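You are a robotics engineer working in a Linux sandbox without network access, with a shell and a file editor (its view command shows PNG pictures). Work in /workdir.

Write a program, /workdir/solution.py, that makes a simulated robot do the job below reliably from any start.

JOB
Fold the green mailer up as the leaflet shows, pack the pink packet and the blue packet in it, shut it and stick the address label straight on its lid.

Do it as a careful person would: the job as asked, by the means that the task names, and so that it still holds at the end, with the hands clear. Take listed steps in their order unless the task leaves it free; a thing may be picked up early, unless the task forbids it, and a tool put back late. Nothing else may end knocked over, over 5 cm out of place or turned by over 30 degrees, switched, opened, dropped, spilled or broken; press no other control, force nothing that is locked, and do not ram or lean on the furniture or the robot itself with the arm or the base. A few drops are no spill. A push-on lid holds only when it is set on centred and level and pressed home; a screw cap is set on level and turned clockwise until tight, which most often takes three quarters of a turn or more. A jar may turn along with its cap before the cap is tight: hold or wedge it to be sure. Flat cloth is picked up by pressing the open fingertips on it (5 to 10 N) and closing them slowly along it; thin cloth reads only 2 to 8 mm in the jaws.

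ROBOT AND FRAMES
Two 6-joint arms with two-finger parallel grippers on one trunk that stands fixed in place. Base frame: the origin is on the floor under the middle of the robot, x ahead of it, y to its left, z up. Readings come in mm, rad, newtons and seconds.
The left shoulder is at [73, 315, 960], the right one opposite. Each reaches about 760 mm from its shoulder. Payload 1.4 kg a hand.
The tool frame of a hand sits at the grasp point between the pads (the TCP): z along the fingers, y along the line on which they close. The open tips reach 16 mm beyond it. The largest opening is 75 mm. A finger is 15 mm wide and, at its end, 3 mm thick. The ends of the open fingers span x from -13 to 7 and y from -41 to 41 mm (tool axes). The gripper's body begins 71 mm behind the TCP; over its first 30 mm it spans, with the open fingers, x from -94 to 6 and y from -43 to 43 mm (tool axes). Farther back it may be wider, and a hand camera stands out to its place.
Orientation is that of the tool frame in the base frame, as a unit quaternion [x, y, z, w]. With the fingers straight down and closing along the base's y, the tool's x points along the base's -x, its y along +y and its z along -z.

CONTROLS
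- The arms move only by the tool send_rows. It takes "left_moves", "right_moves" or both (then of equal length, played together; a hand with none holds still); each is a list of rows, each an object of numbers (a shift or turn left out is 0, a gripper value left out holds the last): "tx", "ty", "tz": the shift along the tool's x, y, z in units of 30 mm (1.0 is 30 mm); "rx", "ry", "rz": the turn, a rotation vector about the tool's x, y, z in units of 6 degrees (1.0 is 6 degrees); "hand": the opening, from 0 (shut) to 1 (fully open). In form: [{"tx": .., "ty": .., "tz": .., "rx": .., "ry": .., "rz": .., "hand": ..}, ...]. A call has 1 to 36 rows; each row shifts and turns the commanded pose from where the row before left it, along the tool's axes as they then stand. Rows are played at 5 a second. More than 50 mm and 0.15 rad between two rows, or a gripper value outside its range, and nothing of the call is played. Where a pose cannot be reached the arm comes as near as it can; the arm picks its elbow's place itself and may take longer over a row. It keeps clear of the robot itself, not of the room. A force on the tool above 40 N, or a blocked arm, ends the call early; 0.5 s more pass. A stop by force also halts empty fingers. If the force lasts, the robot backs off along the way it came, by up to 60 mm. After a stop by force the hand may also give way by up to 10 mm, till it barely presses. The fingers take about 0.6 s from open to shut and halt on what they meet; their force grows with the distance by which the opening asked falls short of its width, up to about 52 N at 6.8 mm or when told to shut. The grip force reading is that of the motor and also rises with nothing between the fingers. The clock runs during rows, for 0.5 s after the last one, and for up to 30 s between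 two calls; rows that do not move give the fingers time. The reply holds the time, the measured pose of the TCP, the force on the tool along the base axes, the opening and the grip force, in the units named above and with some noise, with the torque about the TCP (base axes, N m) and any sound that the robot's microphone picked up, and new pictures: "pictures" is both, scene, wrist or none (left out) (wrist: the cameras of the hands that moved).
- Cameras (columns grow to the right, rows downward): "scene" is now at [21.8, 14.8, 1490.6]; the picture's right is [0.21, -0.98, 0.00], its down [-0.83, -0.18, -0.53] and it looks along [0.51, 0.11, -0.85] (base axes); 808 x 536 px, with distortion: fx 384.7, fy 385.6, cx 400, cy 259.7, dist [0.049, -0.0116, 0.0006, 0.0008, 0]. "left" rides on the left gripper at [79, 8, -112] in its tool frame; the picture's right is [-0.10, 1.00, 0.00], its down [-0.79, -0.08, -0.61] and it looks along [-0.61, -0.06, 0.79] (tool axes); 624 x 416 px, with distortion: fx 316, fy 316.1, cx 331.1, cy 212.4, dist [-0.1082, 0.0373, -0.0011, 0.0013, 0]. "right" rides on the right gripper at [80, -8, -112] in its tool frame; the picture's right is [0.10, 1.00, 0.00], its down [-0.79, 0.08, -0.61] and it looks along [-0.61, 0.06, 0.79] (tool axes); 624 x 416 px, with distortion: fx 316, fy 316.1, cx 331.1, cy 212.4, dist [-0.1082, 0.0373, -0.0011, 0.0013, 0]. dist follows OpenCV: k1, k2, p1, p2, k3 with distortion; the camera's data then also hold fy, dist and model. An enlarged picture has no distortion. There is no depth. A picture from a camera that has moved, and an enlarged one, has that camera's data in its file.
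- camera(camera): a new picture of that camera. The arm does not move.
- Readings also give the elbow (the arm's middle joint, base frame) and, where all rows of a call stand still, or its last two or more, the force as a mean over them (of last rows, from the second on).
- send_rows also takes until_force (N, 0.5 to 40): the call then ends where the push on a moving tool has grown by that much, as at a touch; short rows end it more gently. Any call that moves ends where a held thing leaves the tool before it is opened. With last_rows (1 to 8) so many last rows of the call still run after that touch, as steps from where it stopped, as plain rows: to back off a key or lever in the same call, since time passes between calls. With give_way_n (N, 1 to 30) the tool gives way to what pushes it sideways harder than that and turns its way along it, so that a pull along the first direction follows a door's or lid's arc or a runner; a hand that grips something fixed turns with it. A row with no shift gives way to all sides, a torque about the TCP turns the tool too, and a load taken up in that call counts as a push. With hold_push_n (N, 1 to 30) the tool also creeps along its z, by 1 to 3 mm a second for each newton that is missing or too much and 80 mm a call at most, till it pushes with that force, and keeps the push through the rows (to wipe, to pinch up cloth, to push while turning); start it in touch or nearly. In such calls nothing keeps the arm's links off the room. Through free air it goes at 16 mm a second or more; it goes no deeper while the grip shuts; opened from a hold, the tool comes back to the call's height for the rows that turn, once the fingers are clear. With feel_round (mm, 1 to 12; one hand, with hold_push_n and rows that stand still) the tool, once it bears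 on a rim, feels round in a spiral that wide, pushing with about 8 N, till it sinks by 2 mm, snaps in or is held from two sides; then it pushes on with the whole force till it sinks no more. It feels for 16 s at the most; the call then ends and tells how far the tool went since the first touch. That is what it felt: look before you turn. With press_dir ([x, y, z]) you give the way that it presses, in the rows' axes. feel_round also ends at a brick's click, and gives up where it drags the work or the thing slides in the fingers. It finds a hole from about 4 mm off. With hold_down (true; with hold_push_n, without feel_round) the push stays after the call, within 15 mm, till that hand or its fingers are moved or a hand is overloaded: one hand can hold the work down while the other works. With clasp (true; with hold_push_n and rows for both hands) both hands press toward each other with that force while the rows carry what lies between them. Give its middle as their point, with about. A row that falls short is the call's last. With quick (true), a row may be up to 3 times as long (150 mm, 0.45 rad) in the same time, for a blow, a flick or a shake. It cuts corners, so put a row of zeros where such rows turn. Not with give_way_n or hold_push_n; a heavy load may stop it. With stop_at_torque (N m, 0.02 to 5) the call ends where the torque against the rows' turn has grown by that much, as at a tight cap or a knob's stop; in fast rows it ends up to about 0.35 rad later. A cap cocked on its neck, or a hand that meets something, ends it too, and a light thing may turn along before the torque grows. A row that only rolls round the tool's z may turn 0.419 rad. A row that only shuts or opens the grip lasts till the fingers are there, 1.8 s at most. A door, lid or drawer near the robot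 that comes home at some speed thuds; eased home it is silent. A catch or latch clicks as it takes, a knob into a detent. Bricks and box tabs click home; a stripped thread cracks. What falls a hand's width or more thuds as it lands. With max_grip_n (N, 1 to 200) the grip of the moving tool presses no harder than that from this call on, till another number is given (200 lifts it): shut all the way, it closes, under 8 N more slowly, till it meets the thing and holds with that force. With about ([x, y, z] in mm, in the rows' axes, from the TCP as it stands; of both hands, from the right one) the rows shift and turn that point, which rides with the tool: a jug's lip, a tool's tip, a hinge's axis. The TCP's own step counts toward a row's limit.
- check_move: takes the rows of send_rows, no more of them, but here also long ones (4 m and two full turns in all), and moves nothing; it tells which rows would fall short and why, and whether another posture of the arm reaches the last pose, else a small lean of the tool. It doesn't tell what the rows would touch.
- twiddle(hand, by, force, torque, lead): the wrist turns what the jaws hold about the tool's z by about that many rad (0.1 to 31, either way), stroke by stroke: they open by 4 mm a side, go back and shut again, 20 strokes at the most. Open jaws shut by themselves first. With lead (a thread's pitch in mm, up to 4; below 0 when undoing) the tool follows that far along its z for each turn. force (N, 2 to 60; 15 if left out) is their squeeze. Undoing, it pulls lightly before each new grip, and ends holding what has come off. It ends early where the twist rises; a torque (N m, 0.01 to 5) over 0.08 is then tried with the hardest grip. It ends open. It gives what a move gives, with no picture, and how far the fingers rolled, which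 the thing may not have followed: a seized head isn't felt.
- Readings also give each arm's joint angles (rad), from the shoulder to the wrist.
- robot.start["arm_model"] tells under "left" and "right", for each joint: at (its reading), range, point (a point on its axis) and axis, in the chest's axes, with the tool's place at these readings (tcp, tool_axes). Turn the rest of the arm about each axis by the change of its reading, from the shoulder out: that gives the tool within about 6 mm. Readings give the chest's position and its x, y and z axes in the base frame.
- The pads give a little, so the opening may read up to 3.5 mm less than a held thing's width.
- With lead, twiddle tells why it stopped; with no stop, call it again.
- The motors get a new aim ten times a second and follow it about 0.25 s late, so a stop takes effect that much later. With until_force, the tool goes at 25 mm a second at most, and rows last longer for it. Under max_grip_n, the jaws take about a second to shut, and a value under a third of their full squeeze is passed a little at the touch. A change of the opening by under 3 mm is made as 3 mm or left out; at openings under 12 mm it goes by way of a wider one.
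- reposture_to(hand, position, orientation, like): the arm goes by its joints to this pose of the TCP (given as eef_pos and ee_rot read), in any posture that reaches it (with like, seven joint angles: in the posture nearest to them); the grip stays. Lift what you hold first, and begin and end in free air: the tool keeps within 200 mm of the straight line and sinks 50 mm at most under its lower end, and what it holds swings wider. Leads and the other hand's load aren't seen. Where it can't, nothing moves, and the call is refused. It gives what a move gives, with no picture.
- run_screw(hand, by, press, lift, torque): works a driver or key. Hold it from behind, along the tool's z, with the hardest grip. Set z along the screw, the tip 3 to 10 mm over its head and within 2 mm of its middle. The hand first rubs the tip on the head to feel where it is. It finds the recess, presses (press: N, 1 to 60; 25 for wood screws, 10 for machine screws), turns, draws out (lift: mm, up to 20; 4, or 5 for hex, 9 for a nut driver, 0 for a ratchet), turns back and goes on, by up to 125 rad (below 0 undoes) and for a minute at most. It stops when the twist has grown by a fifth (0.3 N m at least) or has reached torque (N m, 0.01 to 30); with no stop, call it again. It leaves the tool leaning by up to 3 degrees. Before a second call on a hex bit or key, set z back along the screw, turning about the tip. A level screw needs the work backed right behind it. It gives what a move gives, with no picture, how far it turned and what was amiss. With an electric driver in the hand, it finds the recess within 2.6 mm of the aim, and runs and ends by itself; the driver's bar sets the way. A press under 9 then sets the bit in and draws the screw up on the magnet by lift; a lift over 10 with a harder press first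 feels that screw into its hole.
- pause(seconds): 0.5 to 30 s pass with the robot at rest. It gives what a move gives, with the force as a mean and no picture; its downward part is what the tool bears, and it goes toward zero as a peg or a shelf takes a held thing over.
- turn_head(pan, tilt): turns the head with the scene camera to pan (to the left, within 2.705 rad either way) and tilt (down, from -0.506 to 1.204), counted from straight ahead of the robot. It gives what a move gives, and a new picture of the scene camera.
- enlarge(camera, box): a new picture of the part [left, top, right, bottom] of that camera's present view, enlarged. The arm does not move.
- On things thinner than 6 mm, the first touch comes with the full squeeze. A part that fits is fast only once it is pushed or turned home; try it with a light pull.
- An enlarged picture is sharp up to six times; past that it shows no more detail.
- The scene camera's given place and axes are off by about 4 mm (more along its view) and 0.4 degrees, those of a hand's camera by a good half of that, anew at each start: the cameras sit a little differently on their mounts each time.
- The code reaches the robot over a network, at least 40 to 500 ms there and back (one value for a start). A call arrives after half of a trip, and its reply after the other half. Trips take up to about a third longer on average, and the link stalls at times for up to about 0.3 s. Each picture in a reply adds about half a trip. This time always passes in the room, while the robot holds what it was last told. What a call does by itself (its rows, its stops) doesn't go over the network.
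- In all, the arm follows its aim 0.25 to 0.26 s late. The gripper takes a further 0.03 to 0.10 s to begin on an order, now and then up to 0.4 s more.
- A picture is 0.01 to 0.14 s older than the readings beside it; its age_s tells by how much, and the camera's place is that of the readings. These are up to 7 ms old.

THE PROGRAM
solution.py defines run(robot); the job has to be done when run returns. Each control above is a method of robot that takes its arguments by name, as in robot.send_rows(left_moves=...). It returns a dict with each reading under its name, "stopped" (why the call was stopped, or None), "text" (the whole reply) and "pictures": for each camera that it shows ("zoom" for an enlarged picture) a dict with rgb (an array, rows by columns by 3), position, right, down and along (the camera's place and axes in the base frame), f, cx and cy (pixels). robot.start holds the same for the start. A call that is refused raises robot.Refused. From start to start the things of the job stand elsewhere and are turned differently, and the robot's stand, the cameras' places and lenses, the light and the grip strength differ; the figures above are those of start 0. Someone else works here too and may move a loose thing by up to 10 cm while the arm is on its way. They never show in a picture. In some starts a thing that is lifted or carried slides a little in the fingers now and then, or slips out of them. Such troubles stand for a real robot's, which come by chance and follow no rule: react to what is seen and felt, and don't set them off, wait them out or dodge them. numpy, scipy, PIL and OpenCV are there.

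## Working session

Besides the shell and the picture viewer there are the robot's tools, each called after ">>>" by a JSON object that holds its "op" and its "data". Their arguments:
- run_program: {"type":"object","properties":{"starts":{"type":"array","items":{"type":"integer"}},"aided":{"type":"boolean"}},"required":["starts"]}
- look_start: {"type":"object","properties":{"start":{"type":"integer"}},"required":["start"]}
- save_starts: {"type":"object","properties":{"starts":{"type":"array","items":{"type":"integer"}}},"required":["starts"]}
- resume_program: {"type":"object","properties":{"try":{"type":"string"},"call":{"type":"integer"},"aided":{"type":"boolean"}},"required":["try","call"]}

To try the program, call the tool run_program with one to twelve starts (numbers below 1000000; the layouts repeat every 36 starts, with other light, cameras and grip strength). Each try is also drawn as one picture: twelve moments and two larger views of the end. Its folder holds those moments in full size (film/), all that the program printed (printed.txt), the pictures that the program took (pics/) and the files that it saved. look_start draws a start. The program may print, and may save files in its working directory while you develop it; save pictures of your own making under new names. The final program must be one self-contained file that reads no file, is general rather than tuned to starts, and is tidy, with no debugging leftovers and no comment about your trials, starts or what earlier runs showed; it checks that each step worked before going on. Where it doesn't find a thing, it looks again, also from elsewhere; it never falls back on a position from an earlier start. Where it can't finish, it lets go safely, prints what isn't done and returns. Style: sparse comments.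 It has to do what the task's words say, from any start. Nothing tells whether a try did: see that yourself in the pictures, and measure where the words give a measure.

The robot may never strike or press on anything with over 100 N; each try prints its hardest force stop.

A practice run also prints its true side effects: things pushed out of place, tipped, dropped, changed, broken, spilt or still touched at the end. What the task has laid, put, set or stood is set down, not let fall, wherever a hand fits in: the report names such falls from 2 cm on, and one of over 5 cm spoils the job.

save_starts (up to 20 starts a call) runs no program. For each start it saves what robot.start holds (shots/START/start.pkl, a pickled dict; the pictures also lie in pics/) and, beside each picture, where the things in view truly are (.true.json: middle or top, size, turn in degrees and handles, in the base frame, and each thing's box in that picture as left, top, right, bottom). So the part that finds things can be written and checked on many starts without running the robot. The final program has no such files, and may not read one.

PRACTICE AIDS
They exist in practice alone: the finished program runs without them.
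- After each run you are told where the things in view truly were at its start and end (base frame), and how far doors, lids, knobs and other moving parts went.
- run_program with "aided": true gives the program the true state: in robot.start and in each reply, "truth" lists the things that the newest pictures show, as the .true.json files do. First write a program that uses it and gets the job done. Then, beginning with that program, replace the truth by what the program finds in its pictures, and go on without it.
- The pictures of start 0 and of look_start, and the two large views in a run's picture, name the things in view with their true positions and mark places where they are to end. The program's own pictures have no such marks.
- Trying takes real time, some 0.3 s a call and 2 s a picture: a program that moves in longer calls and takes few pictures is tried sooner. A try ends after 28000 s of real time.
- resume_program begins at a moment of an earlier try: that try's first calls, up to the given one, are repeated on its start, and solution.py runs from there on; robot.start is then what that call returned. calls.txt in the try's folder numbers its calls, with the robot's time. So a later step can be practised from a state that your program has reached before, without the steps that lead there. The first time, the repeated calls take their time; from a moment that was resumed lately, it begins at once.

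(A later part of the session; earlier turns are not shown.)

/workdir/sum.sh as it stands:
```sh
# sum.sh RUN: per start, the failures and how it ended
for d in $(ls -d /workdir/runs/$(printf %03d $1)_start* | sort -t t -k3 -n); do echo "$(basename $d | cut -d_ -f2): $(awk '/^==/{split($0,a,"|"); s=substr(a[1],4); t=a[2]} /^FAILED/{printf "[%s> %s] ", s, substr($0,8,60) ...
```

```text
truly, parts that move: green mailer right front ear turns from 90 (shut) to 0 (open) degrees: -0 at the start, -68.5 to 142.2 on the way, 89.5 at the end; green mailer front wall turns from 90 (shut) to 0 (open) degrees: 0 at the start, 0 to 158 on the way, 89.3 at the end; green mailer right outer wall turns from 90 (shut) to 0 (open) degrees: -0 at the start, -0 to 90.4 on the way, 89.6 at the end; green mailer right wall top turns from 90 (shut) to 0 (open) degrees: 0 at the start, -0.1 to 99.4 on the way, 91.1 at the end; green mailer right inner wall turns from 90 (shut) to 0 (open) degrees: 0 at the start, 0 to 110 on the way, 88.2 at the end; green mailer right back ear turns from 90 (shut) to 0 (open) degrees: 0 at the start, -43.1 to 141 on the way, 89.5 at the end; green mailer left front ear turns from 90 (shut) to 0 (open) degrees: -0 at the start, -68.5 to 143.8 on the way, 89.5 at the end; green mailer back wall turns from 90 (shut) to 0 (open) degrees: -0 at the start, -0 to 161.5 on the way, 91 at the end

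start 53: the program ran to its end; ended at 1578 s after 815 calls; force stops 0; side effects: none; picture: runs/095_start53/film.png
truly, at the start (base frame, mm): green mailer middle [441.0, 16.0, 742.0], turned 132.0 degrees; pink packet middle [265.0, 335.0, 749.0], turned -41.0 degrees; green mailer inside top [438.0, 14.0, 743.0], turned 132.0 degrees; blue packet middle [391.0, 377.0, 749.0], turned 142.0 degrees; address label middle [431.0, -332.0, 815.0], turned -67.0 degrees; green mailer lid middle [308.0, -104.0, 742.0], turned to -0.0 degrees (shut 90.0, open 0.0); green mailer back wall middle [374.0, -45.0, 742.0], turned to -0.0 degrees (shut 90.0, open 0.0); green mailer tuck flap middle [245.0, -162.0, 741.0], turned to 0.0 degrees (shut 90.0, open 0.0); green mailer left lid wing middle [375.0, -179.0, 742.0], turned to -0.0 degrees (shut 90.0, open 0.0); green mailer right lid wing middle [240.0, -30.0, 742.0], turned to -0.0 degrees (shut 90.0, open 0.0); green mailer right inner wall middle [314.0, 156.0, 742.0], turned to -0.0 degrees (shut 90.0, open 0.0); green mailer left back ear middle [449.0, -126.0, 742.0], turned to -0.0 degrees (shut 90.0, open 0.0); green mailer right back ear middle [300.0, 39.0, 742.0], turned to -0.0 degrees (shut 90.0, open 0.0); green mailer right wall top middle [337.0, 131.0, 742.0], turned to -0.0 degrees (shut 90.0, open 0.0); green mailer right outer wall middle [360.0, 105.0, 742.0], turned to -0.0 degrees (shut 90.0, open 0.0); green mailer right front ear middle [432.0, 158.0, 742.0], turned to -0.0 degrees (shut 90.0, open 0.0)
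truly, at the end (base frame, mm): green mailer middle [366.0, -180.0, 741.0], turned -75.0 degrees; pink packet middle [384.0, -213.0, 752.0], turned 14.0 degrees; blue packet middle [368.0, -152.0, 752.0], turned -167.0 degrees; address label middle [370.0, -195.0, 804.0], turned -75.0 degrees; green mailer right wall top middle [388.0, -262.0, 804.0], turned to 90.7 degrees (shut 90.0, open 0.0); green mailer right outer wall middle [389.0, -265.0, 773.0], turned to 89.6 degrees (shut 90.0, open 0.0); green mailer right lid wing middle [386.0, -252.0, 779.0], turned to 93.9 degrees (shut 90.0, open 0.0); green mailer right inner wall middle [387.0, -258.0, 773.0], turned to 88.6 degrees (shut 90.0, open 0.0); teal swab middle [447.0, -454.0, 755.0], turned 6.0 degrees; teal swab middle [450.0, -478.0, 755.0], turned 6.0 degrees; label feeder middle [465.0, -318.0, 777.0], turned -67.0 degrees; oil stained swab middle [452.0, -503.0, 755.0], turned 6.0 degrees; teal swab middle [455.0, -528.0, 755.0], turned 6.0 degrees; green mailer lid middle [367.0, -180.0, 802.0], turned to 91.4 degrees (shut 90.0, open 0.0); green mailer front wall middle [309.0, -195.0, 773.0], turned to 89.4 degrees (shut 90.0, open 0.0); green mailer tuck flap middle [312.0, -194.0, 772.0], turned to 88.2 degrees (shut 90.0, open 0.0)
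truly, parts that move: green mailer lid turns from 90 (shut) to 0 (open) degrees: -0 at the start, -50.1 to 91.4 on the way, 91.4 at the end; green mailer back wall turns from 90 (shut) to 0 (open) degrees: -0 at the start, -0 to 162 on the way, 91 at the end; green mailer tuck flap turns from 90 (shut) to 0 (open) degrees: 0 at the start, 0 to 115.2 on the way, 88.2 at the end; green mailer left lid wing turns from 90 (shut) to 0 (open) degrees: -0 at the start, -0.4 to 172 on the way, 103.1 at the end; green mailer right lid wing turns from 90 (shut) to 0 (open) degrees: -0 at the start, -0 to 172 on the way, 93.9 at the end; green mailer right inner wall turns from 90 (shut) to 0 (open) degrees: -0 at the start, -0 to 109.4 on the way, 88.6 at the end; green mailer left back ear turns from 90 (shut) to 0 (open) degrees: -0 at the start, -77.2 to 145.4 on the way, 89.5 at the end; green mailer right back ear turns from 90 (shut) to 0 (open) degrees: -0 at the start, -44 to 137.6 on the way, 89.5 at the end

start 55: the program ran to its end; ended at 1579 s after 815 calls; force stops 0; side effects: none; picture: runs/095_start55/film.png
truly, at the start (base frame, mm): green mailer middle [478.0, -121.0, 742.0], turned 3.0 degrees; pink packet middle [407.0, 319.0, 749.0], turned -148.0 degrees; green mailer inside top [478.0, -117.0, 743.0], turned 3.0 degrees; blue packet middle [544.0, 274.0, 749.0], turned -17.0 degrees; address label middle [436.0, -360.0, 815.0], turned -90.0 degrees; green mailer left inner wall middle [289.0, -132.0, 742.0], turned to -0.0 degrees (shut 90.0, open 0.0); green mailer left wall top middle [324.0, -130.0, 742.0], turned to -0.0 degrees (shut 90.0, open 0.0); green mailer left outer wall middle [358.0, -128.0, 742.0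], turned to -0.0 degrees (shut 90.0, open 0.0); green mailer left front ear middle [372.0, -217.0, 742.0], turned to -0.0 degrees (shut 90.0, open 0.0); green mailer left lid wing middle [368.0, 53.0, 742.0], turned to -0.0 degrees (shut 90.0, open 0.0); green mailer left back ear middle [362.0, -39.0, 742.0], turned to -0.0 degrees (shut 90.0, open 0.0); green mailer front wall middle [483.0, -211.0, 742.0], turned to -0.0 degrees (shut 90.0, open 0.0); green mailer tuck flap middle [463.0, 143.0, 741.0], turned to 0.0 degrees (shut 90.0, open 0.0); green mailer lid middle [468.0, 58.0, 742.0], turned to -0.0 degrees (shut 90.0, open 0.0); green mailer back wall middle [473.0, -31.0, 742.0], turned to -0.0 degrees (shut 90.0, open 0.0); label feeder middle [473.0, -360.0, 777.0], turned -90.0 degrees
truly, at the end (base frame, mm): green mailer middle [372.0, -172.0, 741.0], turned -79.0 degrees; pink packet middle [382.0, -209.0, 752.0], turned -170.0 degrees; green mailer inside top [376.0, -171.0, 743.0], turned -79.0 degrees; blue packet middle [369.0, -147.0, 752.0], turned 10.0 degrees; address label middle [374.0, -188.0, 804.0], turned -79.0 degrees; green mailer right wall top middle [388.0, -255.0, 804.0], turned to 90.6 degrees (shut 90.0, open 0.0); green mailer right outer wall middle [388.0, -259.0, 773.0], turned to 89.6 degrees (shut 90.0, open 0.0); green mailer right lid wing middle [387.0, -246.0, 779.0], turned to 93.5 degrees (shut 90.0, open 0.0); label feeder middle [473.0, -360.0, 777.0], turned -90.0 degrees; green mailer right inner wall middle [387.0, -251.0, 773.0], turned to 88.7 degrees (shut 90.0, open 0.0); teal swab middle [392.0, -565.0, 755.0], turned -5.0 degrees; teal swab middle [390.0, -590.0, 755.0], turned -5.0 degrees; green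 mailer lid middle [372.0, -171.0, 802.0], turned to 91.3 degrees (shut 90.0, open 0.0); green mailer front wall middle [313.0, -183.0, 773.0], turned to 89.3 degrees (shut 90.0, open 0.0); green mailer tuck flap middle [316.0, -182.0, 772.0], turned to 88.3 degrees (shut 90.0, open 0.0); oil stained swab middle [388.0, -614.0, 755.0], turned -5.0 degrees
truly, parts that move: green mailer left inner wall turns from 90 (shut) to 0 (open) degrees: -0 at the start, -0 to 101.9 on the way, 88.3 at the end; green mailer left wall top turns from 90 (shut) to 0 (open) degrees: -0 at the start, -0.2 to 96.8 on the way, 91 at the end; green mailer left outer wall turns from 90 (shut) to 0 (open) degrees: -0 at the start, -0 to 90.4 on the way, 89.6 at the end; green mailer left front ear turns from 90 (shut) to 0 (open) degrees: -0 at the start, -69.5 to 142.6 on the way, 89.5 at the end; green mailer left lid wing turns from 90 (shut) to 0 (open) degrees: -0 at the start, -0.9 to 172 on the way, 103.2 at the end; green mailer left back ear turns from 90 (shut) to 0 (open) degrees: -0 at the start, -74.4 to 140.6 on the way, 89.5 at the end; green mailer front wall turns from 90 (shut) to 0 (open) degrees: -0 at the start, -0 to 158.3 on the way, 89.3 at the end; green mailer tuck flap turns from 90 (shut) to 0 (open) degrees: 0 at the start, 0 to 115.2 on the way, 88.3 at the end

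start 57: the program ran to its end; ended at 1510 s after 780 calls; force stops 0; side effects: none; picture: runs/095_start57/film.png
truly, at the start (base frame, mm): green mailer middle [555.0, -184.0, 742.0], turned 38.0 degrees; pink packet middle [433.0, 166.0, 749.0], turned -124.0 degrees; green mailer inside top [552.0, -181.0, 743.0], turned 38.0 degrees; blue packet middle [454.0, 323.0, 749.0], turned 146.0 degrees; address label middle [636.0, -414.0, 815.0], turned -119.0 degrees; green mailer tuck flap middle [393.0, 25.0, 741.0], turned to 0.0 degrees (shut 90.0, open 0.0); green mailer lid middle [445.0, -43.0, 742.0], turned to -0.0 degrees (shut 90.0, open 0.0); green mailer left lid wing middle [365.0, -104.0, 742.0], turned to -0.0 degrees (shut 90.0, open 0.0); green mailer right lid wing middle [524.0, 19.0, 742.0], turned to -0.0 degrees (shut 90.0, open 0.0); teal swab middle [529.0, -596.0, 755.0], turned 3.0 degrees; teal swab middle [530.0, -621.0, 755.0], turned 3.0 degrees; oil stained swab middle [532.0, -646.0, 755.0], turned 3.0 degrees; teal swab middle [533.0, -671.0, 755.0], turned 3.0 degrees; swab rest middle [533.0, -671.0, 747.0], turned -87.0 degrees; teal swab middle [534.0, -696.0, 755.0], turned 3.0 degrees; green mailer back wall middle [499.0, -113.0, 742.0], turned to -0.0 degrees (shut 90.0, open 0.0)
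truly, at the end (base frame, mm): green mailer middle [393.0, -159.0, 741.0], turned -96.0 degrees; pink packet middle [379.0, -162.0, 752.0], turned -4.0 degrees; green mailer inside top [397.0, -159.0, 743.0], turned -96.0 degrees; blue packet middle [454.0, 323.0, 749.0], turned 146.0 degrees; address label middle [636.0, -414.0, 815.0], turned -119.0 degrees; green mailer right lid wing middle [462.0, -267.0, 859.0], turned to 0.5 degrees (shut 90.0, open 0.0); green mailer right wall top middle [384.0, -243.0, 805.0], turned to 89.5 degrees (shut 90.0, open 0.0); green mailer right outer wall middle [384.0, -247.0, 773.0], turned to 89.6 degrees (shut 90.0, open 0.0); green mailer right inner wall middle [385.0, -240.0, 774.0], turned to 89.9 degrees (shut 90.0, open 0.0); green mailer tuck flap middle [501.0, -170.0, 939.0], turned to 0.0 degrees (shut 90.0, open 0.0); green mailer lid middle [472.0, -167.0, 859.0], turned to -18.8 degrees (shut 90.0, open 0.0); green mailer front wall middle [334.0, -152.0, 773.0], turned to 89.7 degrees (shut 90.0, open 0.0); green mailer back wall middle [452.0, -165.0, 773.0], turned to 89.0 degrees (shut 90.0, open 0.0); teal swab middle [529.0, -596.0, 755.0], turned 3.0 degrees; teal swab middle [530.0, -621.0, 755.0], turned 3.0 degrees; green mailer left wall top middle [402.0, -74.0, 805.0], turned to 90.2 degrees (shut 90.0, open 0.0)
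truly, parts that move: green mailer tuck flap turns from 90 (shut) to 0 (open) degrees: 0 at the start, 0 to 0 on the way, 0 at the end; green mailer lid turns from 90 (shut) to 0 (open) degrees: -0 at the start, -36.7 to 0.9 on the way, -18.8 at the end; green mailer left lid wing turns from 90 (shut) to 0 (open) degrees: -0 at the start, -1.9 to 1.5 on the way, -0.4 at the end; green mailer right lid wing turns from 90 (shut) to 0 (open) degrees: -0 at the start, -0 to 1.2 on the way, 0.5 at the end; green mailer back wall turns from 90 (shut) to 0 (open) degrees: -0 at the start, -0 to 150.1 on the way, 89 at the end; green mailer left inner wall turns from 90 (shut) to 0 (open) degrees: -0 at the start, -0 to 107.1 on the way, 89.1 at the end; green mailer left wall top turns from 90 (shut) to 0 (open) degrees: -0 at the start, -0.1 to 98.2 on the way, 90.2 at the end; green mailer left front ear turns from 90 (shut) to 0 (open) degrees: -0 at the start, -68.9 to 144.2 on the way, 89.5 at the end

start 58: the program ran to its end; ended at 1608 s after 812 calls; force stops 0; side effects: none; picture: runs/095_start58/film.png
truly, at the start (base frame, mm): green mailer middle [258.0, -178.0, 741.0], turned -97.0 degrees; pink packet middle [263.0, 212.0, 749.0], turned -2.0 degrees; green mailer inside top [262.0, -179.0, 743.0], turned -97.0 degrees; blue packet middle [482.0, 59.0, 749.0], turned 129.0 degrees; address label middle [331.0, -516.0, 815.0], turned -100.0 degrees; green mailer left wall top middle [277.0, -24.0, 741.0], turned to 0.0 degrees (shut 90.0, open 0.0); green mailer left inner wall middle [282.0, 10.0, 741.0], turned to 0.0 degrees (shut 90.0, open 0.0); green mailer left outer wall middle [273.0, -59.0, 741.0], turned to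 -0.0 degrees (shut 90.0, open 0.0); green mailer right back ear middle [332.0, -300.0, 741.0], turned to 0.0 degrees (shut 90.0, open 0.0); green mailer right inner wall middle [234.0, -366.0, 741.0], turned to 0.0 degrees (shut 90.0, open 0.0); green mailer left front ear middle [183.0, -56.0, 741.0], turned to -0.0 degrees (shut 90.0, open 0.0); green mailer right wall top middle [238.0, -332.0, 741.0], turned to 0.0 degrees (shut 90.0, open 0.0); label feeder middle [368.0, -523.0, 777.0], turned -100.0 degrees; green mailer left back ear middle [360.0, -79.0, 741.0], turned to 0.0 degrees (shut 90.0, open 0.0); green mailer right outer wall middle [242.0, -297.0, 741.0], turned to -0.0 degrees (shut 90.0, open 0.0); green mailer right lid wing middle [424.0, -300.0, 741.0], turned to 0.0 degrees (shut 90.0, open 0.0)
truly, at the end (base frame, mm): green mailer middle [373.0, -190.0, 741.0], turned -80.0 degrees; pink packet middle [385.0, -229.0, 752.0], turned 11.0 degrees; blue packet middle [368.0, -166.0, 752.0], turned -172.0 degrees; address label middle [376.0, -204.0, 804.0], turned -79.0 degrees; green mailer right wall top middle [388.0, -274.0, 804.0], turned to 90.5 degrees (shut 90.0, open 0.0); label feeder middle [368.0, -523.0, 777.0], turned -100.0 degrees; green mailer right outer wall middle [389.0, -277.0, 773.0], turned to 89.6 degrees (shut 90.0, open 0.0); green mailer right lid wing middle [387.0, -264.0, 779.0], turned to 94.1 degrees (shut 90.0, open 0.0); green mailer right inner wall middle [388.0, -270.0, 773.0], turned to 88.9 degrees (shut 90.0, open 0.0); green mailer lid middle [374.0, -190.0, 802.0], turned to 91.3 degrees (shut 90.0, open 0.0); green mailer front wall middle [315.0, -200.0, 773.0], turned to 89.4 degrees (shut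 90.0, open 0.0); green mailer tuck flap middle [318.0, -199.0, 772.0], turned to 88.3 degrees (shut 90.0, open 0.0); green mailer back wall middle [431.0, -179.0, 773.0], turned to 91.0 degrees (shut 90.0, open 0.0); green mailer left wall top middle [359.0, -106.0, 805.0], turned to 90.0 degrees (shut 90.0, open 0.0); green mailer left lid wing middle [362.0, -119.0, 779.0], turned to 103.2 degrees (shut 90.0, open 0.0); green mailer left front ear middle [326.0, -112.0, 772.0], turned to 89.5 degrees (shut 90.0, open 0.0)
truly, parts that move: green mailer left wall top turns from 90 (shut) to 0 (open) degrees: 0 at the start, -0.1 to 96.4 on the way, 90 at the end; green mailer left inner wall turns from 90 (shut) to 0 (open) degrees: 0 at the start, 0 to 111.8 on the way, 89.4 at the end; green mailer left outer wall turns from 90 (shut) to 0 (open) degrees: -0 at the start, -0 to 90.4 on the way, 89.6 at the end; green mailer right back ear turns from 90 (shut) to 0 (open) degrees: 0 at the start, -55 to 141.1 on the way, 89.5 at the end; green mailer right inner wall turns from 90 (shut) to 0 (open) degrees: 0 at the start, 0 to 111.2 on the way, 88.9 at the end; green mailer left front ear turns from 90 (shut) to 0 (open) degrees: -0 at the start, -64 to 139.2 on the way, 89.5 at the end; green mailer right wall top turns from 90 (shut) to 0 (open) degrees: 0 at the start, 0 to 99.3 on the way, 90.5 at the end; green mailer left back ear turns from 90 (shut) to 0 (open) degrees: 0 at the start, -78 to 143 on the way, 89.5 at the end

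start 59: the program ran to its end; ended at 1681 s after 842 calls; force stops 1, the hardest at 40 N; side effects: none; picture: runs/095_start59/film.png
truly, at the start (base frame, mm): green mailer middle [412.0, -130.0, 741.0], turned -128.0 degrees; pink packet middle [411.0, 222.0, 749.0], turned 30.0 degrees; green mailer inside top [415.0, -132.0, 743.0], turned -128.0 degrees; blue packet middle [531.0, 218.0, 749.0], turned 109.0 degrees; address label middle [544.0, -412.0, 815.0], turned -113.0 degrees; green mailer right outer wall middle [337.0, -224.0, 741.0], turned to -0.0 degrees (shut 90.0, open 0.0); green mailer right front ear middle [273.0, -162.0, 741.0], turned to -0.0 degrees (shut 90.0, open 0.0); green mailer right wall top middle [316.0, -251.0, 741.0], turned to 0.0 degrees (shut 90.0, open 0.0); green mailer front wall middle [341.0, -74.0, 741.0], turned to 0.0 degrees (shut 90.0, open 0.0); green mailer right back ear middle [413.0, -272.0, 741.0], turned to 0.0 degrees (shut 90.0, open 0.0); green mailer right inner wall middle [294.0, -278.0, 741.0], turned to 0.0 degrees (shut 90.0, open 0.0); green mailer back wall middle [483.0, -186.0, 741.0], turned to -0.0 degrees (shut 90.0, open 0.0); green mailer left front ear middle [411.0, 13.0, 741.0], turned to -0.0 degrees (shut 90.0, open 0.0); green mailer left outer wall middle [486.0, -36.0, 741.0], turned to -0.0 degrees (shut 90.0, open 0.0); green mailer right lid wing middle [491.0, -320.0, 741.0], turned to 0.0 degrees (shut 90.0, open 0.0); green mailer lid middle [553.0, -241.0, 741.0], turned to -0.0 degrees (shut 90.0, open 0.0)
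truly, at the end (base frame, mm): green mailer middle [374.0, -192.0, 741.0], turned -81.0 degrees; address label middle [375.0, -209.0, 804.0], turned -82.0 degrees; green mailer right wall top middle [387.0, -276.0, 805.0], turned to 90.4 degrees (shut 90.0, open 0.0); green mailer right outer wall middle [388.0, -280.0, 773.0], turned to 89.6 degrees (shut 90.0, open 0.0); green mailer right lid wing middle [387.0, -267.0, 779.0], turned to 93.2 degrees (shut 90.0, open 0.0); green mailer right inner wall middle [387.0, -272.0, 773.0], turned to 89.0 degrees (shut 90.0, open 0.0); green mailer lid middle [375.0, -192.0, 802.0], turned to 91.3 degrees (shut 90.0, open 0.0); green mailer front wall middle [315.0, -201.0, 773.0], turned to 89.4 degrees (shut 90.0, open 0.0); green mailer tuck flap middle [318.0, -201.0, 772.0], turned to 88.2 degrees (shut 90.0, open 0.0); green mailer back wall middle [432.0, -183.0, 773.0], turned to 91.0 degrees (shut 90.0, open 0.0); teal swab middle [456.0, -618.0, 755.0], turned 0.0 degrees; green mailer left wall top middle [361.0, -108.0, 805.0], turned to 90.0 degrees (shut 90.0, open 0.0); label feeder middle [578.0, -426.0, 777.0], turned -113.0 degrees; green mailer left lid wing middle [364.0, -121.0, 779.0], turned to 103.2 degrees (shut 90.0, open 0.0); teal swab middle [456.0, -643.0, 755.0], turned 0.0 degrees; green mailer left front ear middle [328.0, -113.0, 772.0], turned to 89.5 degrees (shut 90.0, open 0.0)
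truly, parts that move: green mailer right outer wall turns from 90 (shut) to 0 (open) degrees: -0 at the start, -0 to 90.4 on the way, 89.6 at the end; green mailer right front ear turns from 90 (shut) to 0 (open) degrees: -0 at the start, -68 to 143.1 on the way, 89.5 at the end; green mailer right wall top turns from 90 (shut) to 0 (open) degrees: 0 at the start, 0 to 98.7 on the way, 90.4 at the end; green mailer front wall turns from 90 (shut) to 0 (open) degrees: 0 at the start, 0 to 157.8 on the way, 89.4 at the end; green mailer right back ear turns from 90 (shut) to 0 (open) degrees: 0 at the start, -48.6 to 142.3 on the way, 89.5 at the end; green mailer right inner wall turns from 90 (shut) to 0 (open) degrees: 0 at the start, 0 to 106.4 on the way, 89 at the end; green mailer back wall turns from 90 (shut) to 0 (open) degrees: -0 at the start, -0 to 162 on the way, 91 at the end; green mailer left front ear turns from 90 (shut) to 0 (open) degrees: -0 at the start, -68 to 145 on the way, 89.5 at the end

start 60: the program ran to its end; ended at 1388 s after 775 calls; force stops 0; side effects: none; picture: runs/095_start60/film.png
truly, at the start (base frame, mm): green mailer middle [436.0, -132.0, 741.0], turned -105.0 degrees; pink packet middle [416.0, 154.0, 749.0], turned 43.0 degrees; green mailer inside top [440.0, -133.0, 743.0], turned -105.0 degrees; blue packet middle [543.0, 253.0, 749.0], turned 24.0 degrees; address label middle [624.0, -416.0, 815.0], turned -122.0 degrees; green mailer right front ear middle [321.0, -215.0, 741.0], turned to -0.0 degrees (shut 90.0, open 0.0); green mailer right outer wall middle [404.0, -247.0, 741.0], turned to -0.0 degrees (shut 90.0, open 0.0); green mailer right wall top middle [395.0, -281.0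, 741.0], turned to 0.0 degrees (shut 90.0, open 0.0); green mailer right inner wall middle [386.0, -314.0, 741.0], turned to 0.0 degrees (shut 90.0, open 0.0); green mailer front wall middle [349.0, -108.0, 741.0], turned to 0.0 degrees (shut 90.0, open 0.0); green mailer left front ear middle [380.0, -1.0, 741.0], turned to -0.0 degrees (shut 90.0, open 0.0); green mailer right back ear middle [493.0, -263.0, 741.0], turned to 0.0 degrees (shut 90.0, open 0.0); green mailer back wall middle [524.0, -156.0, 741.0], turned to -0.0 degrees (shut 90.0, open 0.0); green mailer left wall top middle [477.0, 18.0, 741.0], turned to 0.0 degrees (shut 90.0, open 0.0); green mailer left outer wall middle [468.0, -16.0, 741.0], turned to -0.0 degrees (shut 90.0, open 0.0); green mailer left inner wall middle [487.0, 51.0, 741.0], turned to 0.0 degrees (shut 90.0, open 0.0)
truly, at the end (base frame, mm): green mailer middle [446.0, -6.0, 741.0], turned -76.0 degrees; pink packet middle [454.0, -38.0, 752.0], turned 14.0 degrees; green mailer inside top [450.0, -5.0, 743.0], turned -76.0 degrees; blue packet middle [438.0, 26.0, 752.0], turned 12.0 degrees; address label middle [452.0, -21.0, 804.0], turned -76.0 degrees; green mailer left wall top middle [425.0, 77.0, 805.0], turned to 90.3 degrees (shut 90.0, open 0.0); green mailer left front ear middle [393.0, 68.0, 772.0], turned to 89.5 degrees (shut 90.0, open 0.0); green mailer left outer wall middle [424.0, 80.0, 773.0], turned to 89.6 degrees (shut 90.0, open 0.0); green mailer left inner wall middle [426.0, 73.0, 773.0], turned to 89.0 degrees (shut 90.0, open 0.0); green mailer left lid wing middle [429.0, 64.0, 779.0], turned to 103.2 degrees (shut 90.0, open 0.0); green mailer lid middle [447.0, -6.0, 802.0], turned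 to 91.3 degrees (shut 90.0, open 0.0); teal swab middle [485.0, -673.0, 755.0], turned -5.0 degrees; green mailer front wall middle [389.0, -21.0, 773.0], turned to 89.4 degrees (shut 90.0, open 0.0); green mailer tuck flap middle [392.0, -20.0, 772.0], turned to 88.3 degrees (shut 90.0, open 0.0)
truly, parts that move: green mailer right front ear turns from 90 (shut) to 0 (open) degrees: -0 at the start, -69.2 to 144.9 on the way, 89.5 at the end; green mailer right outer wall turns from 90 (shut) to 0 (open) degrees: -0 at the start, -0.2 to 90.4 on the way, 89.6 at the end; green mailer right wall top turns from 90 (shut) to 0 (open) degrees: 0 at the start, 0 to 98.3 on the way, 89.4 at the end; green mailer right inner wall turns from 90 (shut) to 0 (open) degrees: 0 at the start, 0 to 104.1 on the way, 89.9 at the end; green mailer front wall turns from 90 (shut) to 0 (open) degrees: 0 at the start, 0 to 158.2 on the way, 89.4 at the end; green mailer left front ear turns from 90 (shut) to 0 (open) degrees: -0 at the start, -69.2 to 139 on the way, 89.5 at the end; green mailer right back ear turns from 90 (shut) to 0 (open) degrees: 0 at the start, -42.2 to 141.8 on the way, 89.5 at the end; green mailer back wall turns from 90 (shut) to 0 (open) degrees: -0 at the start, -0 to 161.4 on the way, 91 at the end

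start 64: the program ran to its end; ended at 1588 s after 825 calls; force stops 0; side effects: none; picture: runs/095_start64/film.png
truly, at the start (base frame, mm): green mailer middle [376.0, 46.0, 741.0], turned -101.0 degrees; pink packet middle [546.0, 224.0, 749.0], turned 124.0 degrees; green mailer inside top [380.0, 45.0, 743.0], turned -101.0 degrees; blue packet middle [393.0, 351.0, 749.0], turned -81.0 degrees; address label middle [507.0, -321.0, 815.0], turned -119.0 degrees; green mailer left front ear middle [309.0, 172.0, 741.0], turned to -0.0 degrees (shut 90.0, open 0.0); green mailer left outer wall middle [398.0, 164.0, 741.0], turned to -0.0 degrees (shut 90.0, open 0.0); green mailer left wall top middle [405.0, 198.0, 741.0], turned to 0.0 degrees (shut 90.0, open 0.0); green mailer left inner wall middle [411.0, 232.0, 741.0], turned to 0.0 degrees (shut 90.0, open 0.0); green mailer front wall middle [287.0, 63.0, 741.0], turned to 0.0 degrees (shut 90.0, open 0.0); green mailer left back ear middle [484.0, 139.0, 741.0], turned to 0.0 degrees (shut 90.0, open 0.0); green mailer right front ear middle [268.0, -47.0, 741.0], turned to -0.0 degrees (shut 90.0, open 0.0); green mailer right outer wall middle [354.0, -72.0, 741.0], turned to -0.0 degrees (shut 90.0, open 0.0); green mailer right wall top middle [347.0, -106.0, 741.0], turned to 0.0 degrees (shut 90.0, open 0.0); green mailer right inner wall middle [341.0, -140.0, 741.0], turned to 0.0 degrees (shut 90.0, open 0.0); green mailer back wall middle [465.0, 29.0, 741.0], turned to -0.0 degrees (shut 90.0, open 0.0)
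truly, at the end (base frame, mm): green mailer middle [375.0, -197.0, 741.0], turned -80.0 degrees; pink packet middle [388.0, -238.0, 752.0], turned -169.0 degrees; blue packet middle [372.0, -171.0, 752.0], turned 9.0 degrees; address label middle [380.0, -216.0, 804.0], turned -80.0 degrees; green mailer right wall top middle [389.0, -280.0, 804.0], turned to 91.7 degrees (shut 90.0, open 0.0); green mailer right outer wall middle [390.0, -284.0, 773.0], turned to 89.6 degrees (shut 90.0, open 0.0); green mailer right lid wing middle [388.0, -270.0, 779.0], turned to 95.0 degrees (shut 90.0, open 0.0); green mailer right inner wall middle [389.0, -277.0, 773.0], turned to 87.7 degrees (shut 90.0, open 0.0); green mailer lid middle [375.0, -196.0, 802.0], turned to 91.5 degrees (shut 90.0, open 0.0); green mailer front wall middle [316.0, -207.0, 773.0], turned to 89.4 degrees (shut 90.0, open 0.0); green mailer tuck flap middle [319.0, -206.0, 772.0], turned to 88.1 degrees (shut 90.0, open 0.0); label feeder middle [540.0, -339.0, 777.0], turned -119.0 degrees; teal swab middle [487.0, -567.0, 755.0], turned -1.0 degrees; green mailer back wall middle [432.0, -186.0, 773.0], turned to 90.8 degrees (shut 90.0, open 0.0); teal swab middle [486.0, -592.0, 755.0], turned -1.0 degrees; green mailer left wall top middle [360.0, -113.0, 805.0], turned to 89.3 degrees (shut 90.0, open 0.0)
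truly, parts that move: green mailer left front ear turns from 90 (shut) to 0 (open) degrees: -0 at the start, -71.4 to 144.5 on the way, 89.5 at the end; green mailer left outer wall turns from 90 (shut) to 0 (open) degrees: -0 at the start, -0 to 90.4 on the way, 89.6 at the end; green mailer left wall top turns from 90 (shut) to 0 (open) degrees: 0 at the start, -0.1 to 98.7 on the way, 89.3 at the end; green mailer left inner wall turns from 90 (shut) to 0 (open) degrees: 0 at the start, 0 to 104.3 on the way, 90 at the end; green mailer front wall turns from 90 (shut) to 0 (open) degrees: 0 at the start, 0 to 158.9 on the way, 89.4 at the end; green mailer left back ear turns from 90 (shut) to 0 (open) degrees: 0 at the start, -76.2 to 144.7 on the way, 89.5 at the end; green mailer right front ear turns from 90 (shut) to 0 (open) degrees: -0 at the start, -71.4 to 143.9 on the way, 89.5 at the end; green mailer right outer wall turns from 90 (shut) to 0 (open) degrees: -0 at the start, -0 to 90.4 on the way, 89.6 at the end

start 70: the program ran to its end; ended at 1472 s after 774 calls; force stops 0; side effects: none; picture: runs/095_start70/film.png
truly, at the start (base frame, mm): green mailer middle [450.0, 72.0, 742.0], turned -129.0 degrees; pink packet middle [327.0, 400.0, 749.0], turned 59.0 degrees; green mailer inside top [453.0, 69.0, 743.0], turned -129.0 degrees; blue packet middle [487.0, 391.0, 749.0], turned 136.0 degrees; address label middle [394.0, -340.0, 815.0], turned -71.0 degrees; green mailer right inner wall middle [330.0, -74.0, 742.0], turned to -0.0 degrees (shut 90.0, open 0.0); green mailer right wall top middle [351.0, -48.0, 742.0], turned to -0.0 degrees (shut 90.0, open 0.0); green mailer right outer wall middle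 [374.0, -21.0, 742.0], turned to -0.0 degrees (shut 90.0, open 0.0); green mailer right front ear middle [310.0, 43.0, 742.0], turned to -0.0 degrees (shut 90.0, open 0.0); green mailer right back ear middle [448.0, -71.0, 742.0], turned to -0.0 degrees (shut 90.0, open 0.0); green mailer right lid wing middle [525.0, -120.0, 742.0], turned to -0.0 degrees (shut 90.0, open 0.0); green mailer front wall middle [380.0, 129.0, 742.0], turned to -0.0 degrees (shut 90.0, open 0.0); green mailer back wall middle [520.0, 14.0, 742.0], turned to -0.0 degrees (shut 90.0, open 0.0); green mailer left front ear middle [452.0, 214.0, 742.0], turned to -0.0 degrees (shut 90.0, open 0.0); label feeder middle [429.0, -327.0, 777.0], turned -71.0 degrees; green mailer lid middle [588.0, -42.0, 742.0], turned to -0.0 degrees (shut 90.0, open 0.0)
truly, at the end (base frame, mm): green mailer middle [370.0, -173.0, 741.0], turned -81.0 degrees; pink packet middle [375.0, -211.0, 752.0], turned 10.0 degrees; green mailer inside top [373.0, -173.0, 743.0], turned -81.0 degrees; blue packet middle [373.0, -146.0, 752.0], turned -171.0 degrees; address label middle [371.0, -190.0, 804.0], turned -81.0 degrees; green mailer right wall top middle [383.0, -258.0, 805.0], turned to 90.2 degrees (shut 90.0, open 0.0); label feeder middle [429.0, -328.0, 777.0], turned -71.0 degrees; green mailer right outer wall middle [384.0, -261.0, 773.0], turned to 89.6 degrees (shut 90.0, open 0.0); green mailer right lid wing middle [383.0, -248.0, 779.0], turned to 93.2 degrees (shut 90.0, open 0.0); green mailer right inner wall middle [383.0, -254.0, 773.0], turned to 89.1 degrees (shut 90.0, open 0.0); green mailer lid middle [370.0, -173.0, 802.0], turned to 91.3 degrees (shut 90.0, open 0.0); green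 mailer front wall middle [311.0, -183.0, 773.0], turned to 89.4 degrees (shut 90.0, open 0.0); green mailer tuck flap middle [314.0, -183.0, 772.0], turned to 88.3 degrees (shut 90.0, open 0.0); teal swab middle [512.0, -492.0, 755.0], turned 1.0 degrees; teal swab middle [512.0, -517.0, 755.0], turned 1.0 degrees; oil stained swab middle [512.0, -542.0, 755.0], turned 1.0 degrees
truly, parts that move: green mailer right inner wall turns from 90 (shut) to 0 (open) degrees: -0 at the start, -0 to 103.8 on the way, 89.1 at the end; green mailer right wall top turns from 90 (shut) to 0 (open) degrees: -0 at the start, -0.1 to 98.6 on the way, 90.2 at the end; green mailer right outer wall turns from 90 (shut) to 0 (open) degrees: -0 at the start, -0 to 90.4 on the way, 89.6 at the end; green mailer right front ear turns from 90 (shut) to 0 (open) degrees: -0 at the start, -74 to 145.1 on the way, 89.5 at the end; green mailer right back ear turns from 90 (shut) to 0 (open) degrees: -0 at the start, -42.8 to 140.6 on the way, 89.5 at the end; green mailer right lid wing turns from 90 (shut) to 0 (open) degrees: -0 at the start, -0 to 172 on the way, 93.2 at the end; green mailer front wall turns from 90 (shut) to 0 (open) degrees: -0 at the start, -0 to 159.7 on the way, 89.4 at the end; green mailer back wall turns from 90 (shut) to 0 (open) degrees: -0 at the start, -0 to 161.5 on the way, 91 at the end

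start 71: the program ran to its end; ended at 1639 s after 823 calls; force stops 0; side effects: none; picture: runs/095_start71/film.png
truly, at the start (base frame, mm): green mailer middle [446.0, -103.0, 742.0], turned -125.0 degrees; pink packet middle [461.0, 283.0, 749.0], turned -135.0 degrees; green mailer inside top [450.0, -105.0, 743.0], turned -125.0 degrees; blue packet middle [608.0, 197.0, 749.0], turned -55.0 degrees; address label middle [456.0, -352.0, 815.0], turned -121.0 degrees; green mailer left front ear middle [437.0, 39.0, 742.0], turned to -0.0 degrees (shut 90.0, open 0.0); green mailer front wall middle [372.0, -51.0, 742.0], turned to -0.0 degrees (shut 90.0, open 0.0); green mailer right front ear middle [310.0, -143.0, 742.0], turned to -0.0 degrees (shut 90.0, open 0.0); green mailer right outer wall middle [378.0, -201.0, 742.0], turned to 0.0 degrees (shut 90.0, open 0.0); green mailer right wall top middle [358.0, -230.0, 742.0], turned to -0.0 degrees (shut 90.0, open 0.0); green mailer left outer wall middle [515.0, -4.0, 742.0], turned to 0.0 degrees (shut 90.0, open 0.0); green mailer right inner wall middle [338.0, -258.0, 742.0], turned to -0.0 degrees (shut 90.0, open 0.0); green mailer left wall top middle [535.0, 24.0, 742.0], turned to -0.0 degrees (shut 90.0, open 0.0); green mailer left inner wall middle [555.0, 52.0, 742.0], turned to -0.0 degrees (shut 90.0, open 0.0); green mailer right back ear middle [456.0, -245.0, 742.0], turned to -0.0 degrees (shut 90.0, open 0.0); green mailer back wall middle [521.0, -155.0, 742.0], turned to -0.0 degrees (shut 90.0, open 0.0)
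truly, at the end (base frame, mm): green mailer middle [448.0, 26.0, 741.0], turned -66.0 degrees; pink packet middle [464.0, -3.0, 752.0], turned -159.0 degrees; blue packet middle [438.0, 53.0, 752.0], turned 22.0 degrees; address label middle [457.0, 10.0, 804.0], turned -66.0 degrees; label feeder middle [488.0, -371.0, 777.0], turned -121.0 degrees; teal swab middle [493.0, -557.0, 755.0], turned -7.0 degrees; teal swab middle [490.0, -582.0, 755.0], turned -7.0 degrees; oil stained swab middle [487.0, -607.0, 755.0], turned -7.0 degrees; teal swab middle [484.0, -632.0, 755.0], turned -7.0 degrees; green mailer left wall top middle [414.0, 104.0, 804.0], turned to 90.6 degrees (shut 90.0, open 0.0); swab rest middle [484.0, -632.0, 747.0], turned -97.0 degrees; teal swab middle [481.0, -657.0, 755.0], turned -7.0 degrees; green mailer left outer wall middle [413.0, 107.0, 773.0], turned to 89.6 degrees (shut 90.0, open 0.0); teal swab middle [478.0, -682.0, 755.0], turned -7.0 degrees; green mailer left inner wall middle [416.0, 101.0, 773.0], turned to 88.7 degrees (shut 90.0, open 0.0); green mailer left front ear middle [384.0, 91.0, 772.0], turned to 89.5 degrees (shut 90.0, open 0.0)
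truly, parts that move: green mailer left front ear turns from 90 (shut) to 0 (open) degrees: -0 at the start, -61.5 to 140.9 on the way, 89.5 at the end; green mailer front wall turns from 90 (shut) to 0 (open) degrees: -0 at the start, -0 to 155.8 on the way, 89.4 at the end; green mailer right front ear turns from 90 (shut) to 0 (open) degrees: -0 at the start, -61.5 to 140.4 on the way, 89.5 at the end; green mailer right outer wall turns from 90 (shut) to 0 (open) degrees: 0 at the start, 0 to 90.4 on the way, 89.6 at the end; green mailer right wall top turns from 90 (shut) to 0 (open) degrees: -0 at the start, -0.1 to 98.3 on the way, 90.4 at the end; green mailer left outer wall turns from 90 (shut) to 0 (open) degrees: 0 at the start, 0 to 90.4 on the way, 89.6 at the end; green mailer right inner wall turns from 90 (shut) to 0 (open) degrees: -0 at the start, -0 to 110.1 on the way, 88.9 at the end; green mailer left wall top turns from 90 (shut) to 0 (open) degrees: -0 at the start, -0.1 to 98.6 on the way, 90.6 at the end
```

```bash
cd /workdir && sh sum.sh 95 2>&1 | cut -c1-220 | head -150
```

```text
start36: DONE t 1459.2 real 2795 cpu 73 @24 rub the label down  call 763 t 1411.3 real 2715 cpu 73
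start51: GAVE UP five tries to press the lid shut @27 press the lid shut  call 881 t 1905.3 real 3365 cpu 104
start52: DONE t 1704.3 real 3182 cpu 84 @24 rub the label down  call 764 t 1664.0 real 3127 cpu 84
start53: [14 pack the pink packet > there is no room to carry the pink packet] DONE t 1574.0 real 2982 cpu 92 @25 rub the label down  call 805 t 1535.6 real 2920 cpu 92
start55: DONE t 1574.6 real 2970 cpu 88 @24 rub the label down  call 805 t 1535.9 real 2905 cpu 88
start57: [3 raise the front wall > a finger strays on the card] [5 raise the back wall > a hand was stopped] [19 pack the pink packet > the mailer is not to be seen] GAVE UP the mailer is not to be seen @19 pack the pink
start58: [14 pack the pink packet > there is no room to carry the pink packet] DONE t 1603.5 real 3032 cpu 95 @25 rub the label down  call 801 t 1564.0 real 2970 cpu 94
start59: DONE t 1676.2 real 3153 cpu 112 @25 rub the label down  call 831 t 1636.3 real 3086 cpu 111
start60: [1 lay the blank out > the pink packet is not in the fingers] DONE t 1384.4 real 2720 cpu 68 @25 rub the label down  call 765 t 1352.2 real 2667 cpu 68
start64: [14 pack the pink packet > the pink packet was moved] DONE t 1583.3 real 2953 cpu 87 @25 rub the label down  call 814 t 1540.8 real 2883 cpu 86
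start70: DONE t 1468.4 real 2773 cpu 83 @24 rub the label down  call 764 t 1429.8 real 2718 cpu 82
start71: DONE t 1634.7 real 3047 cpu 89 @24 rub the label down  call 813 t 1600.6 real 3000 cpu 89
```

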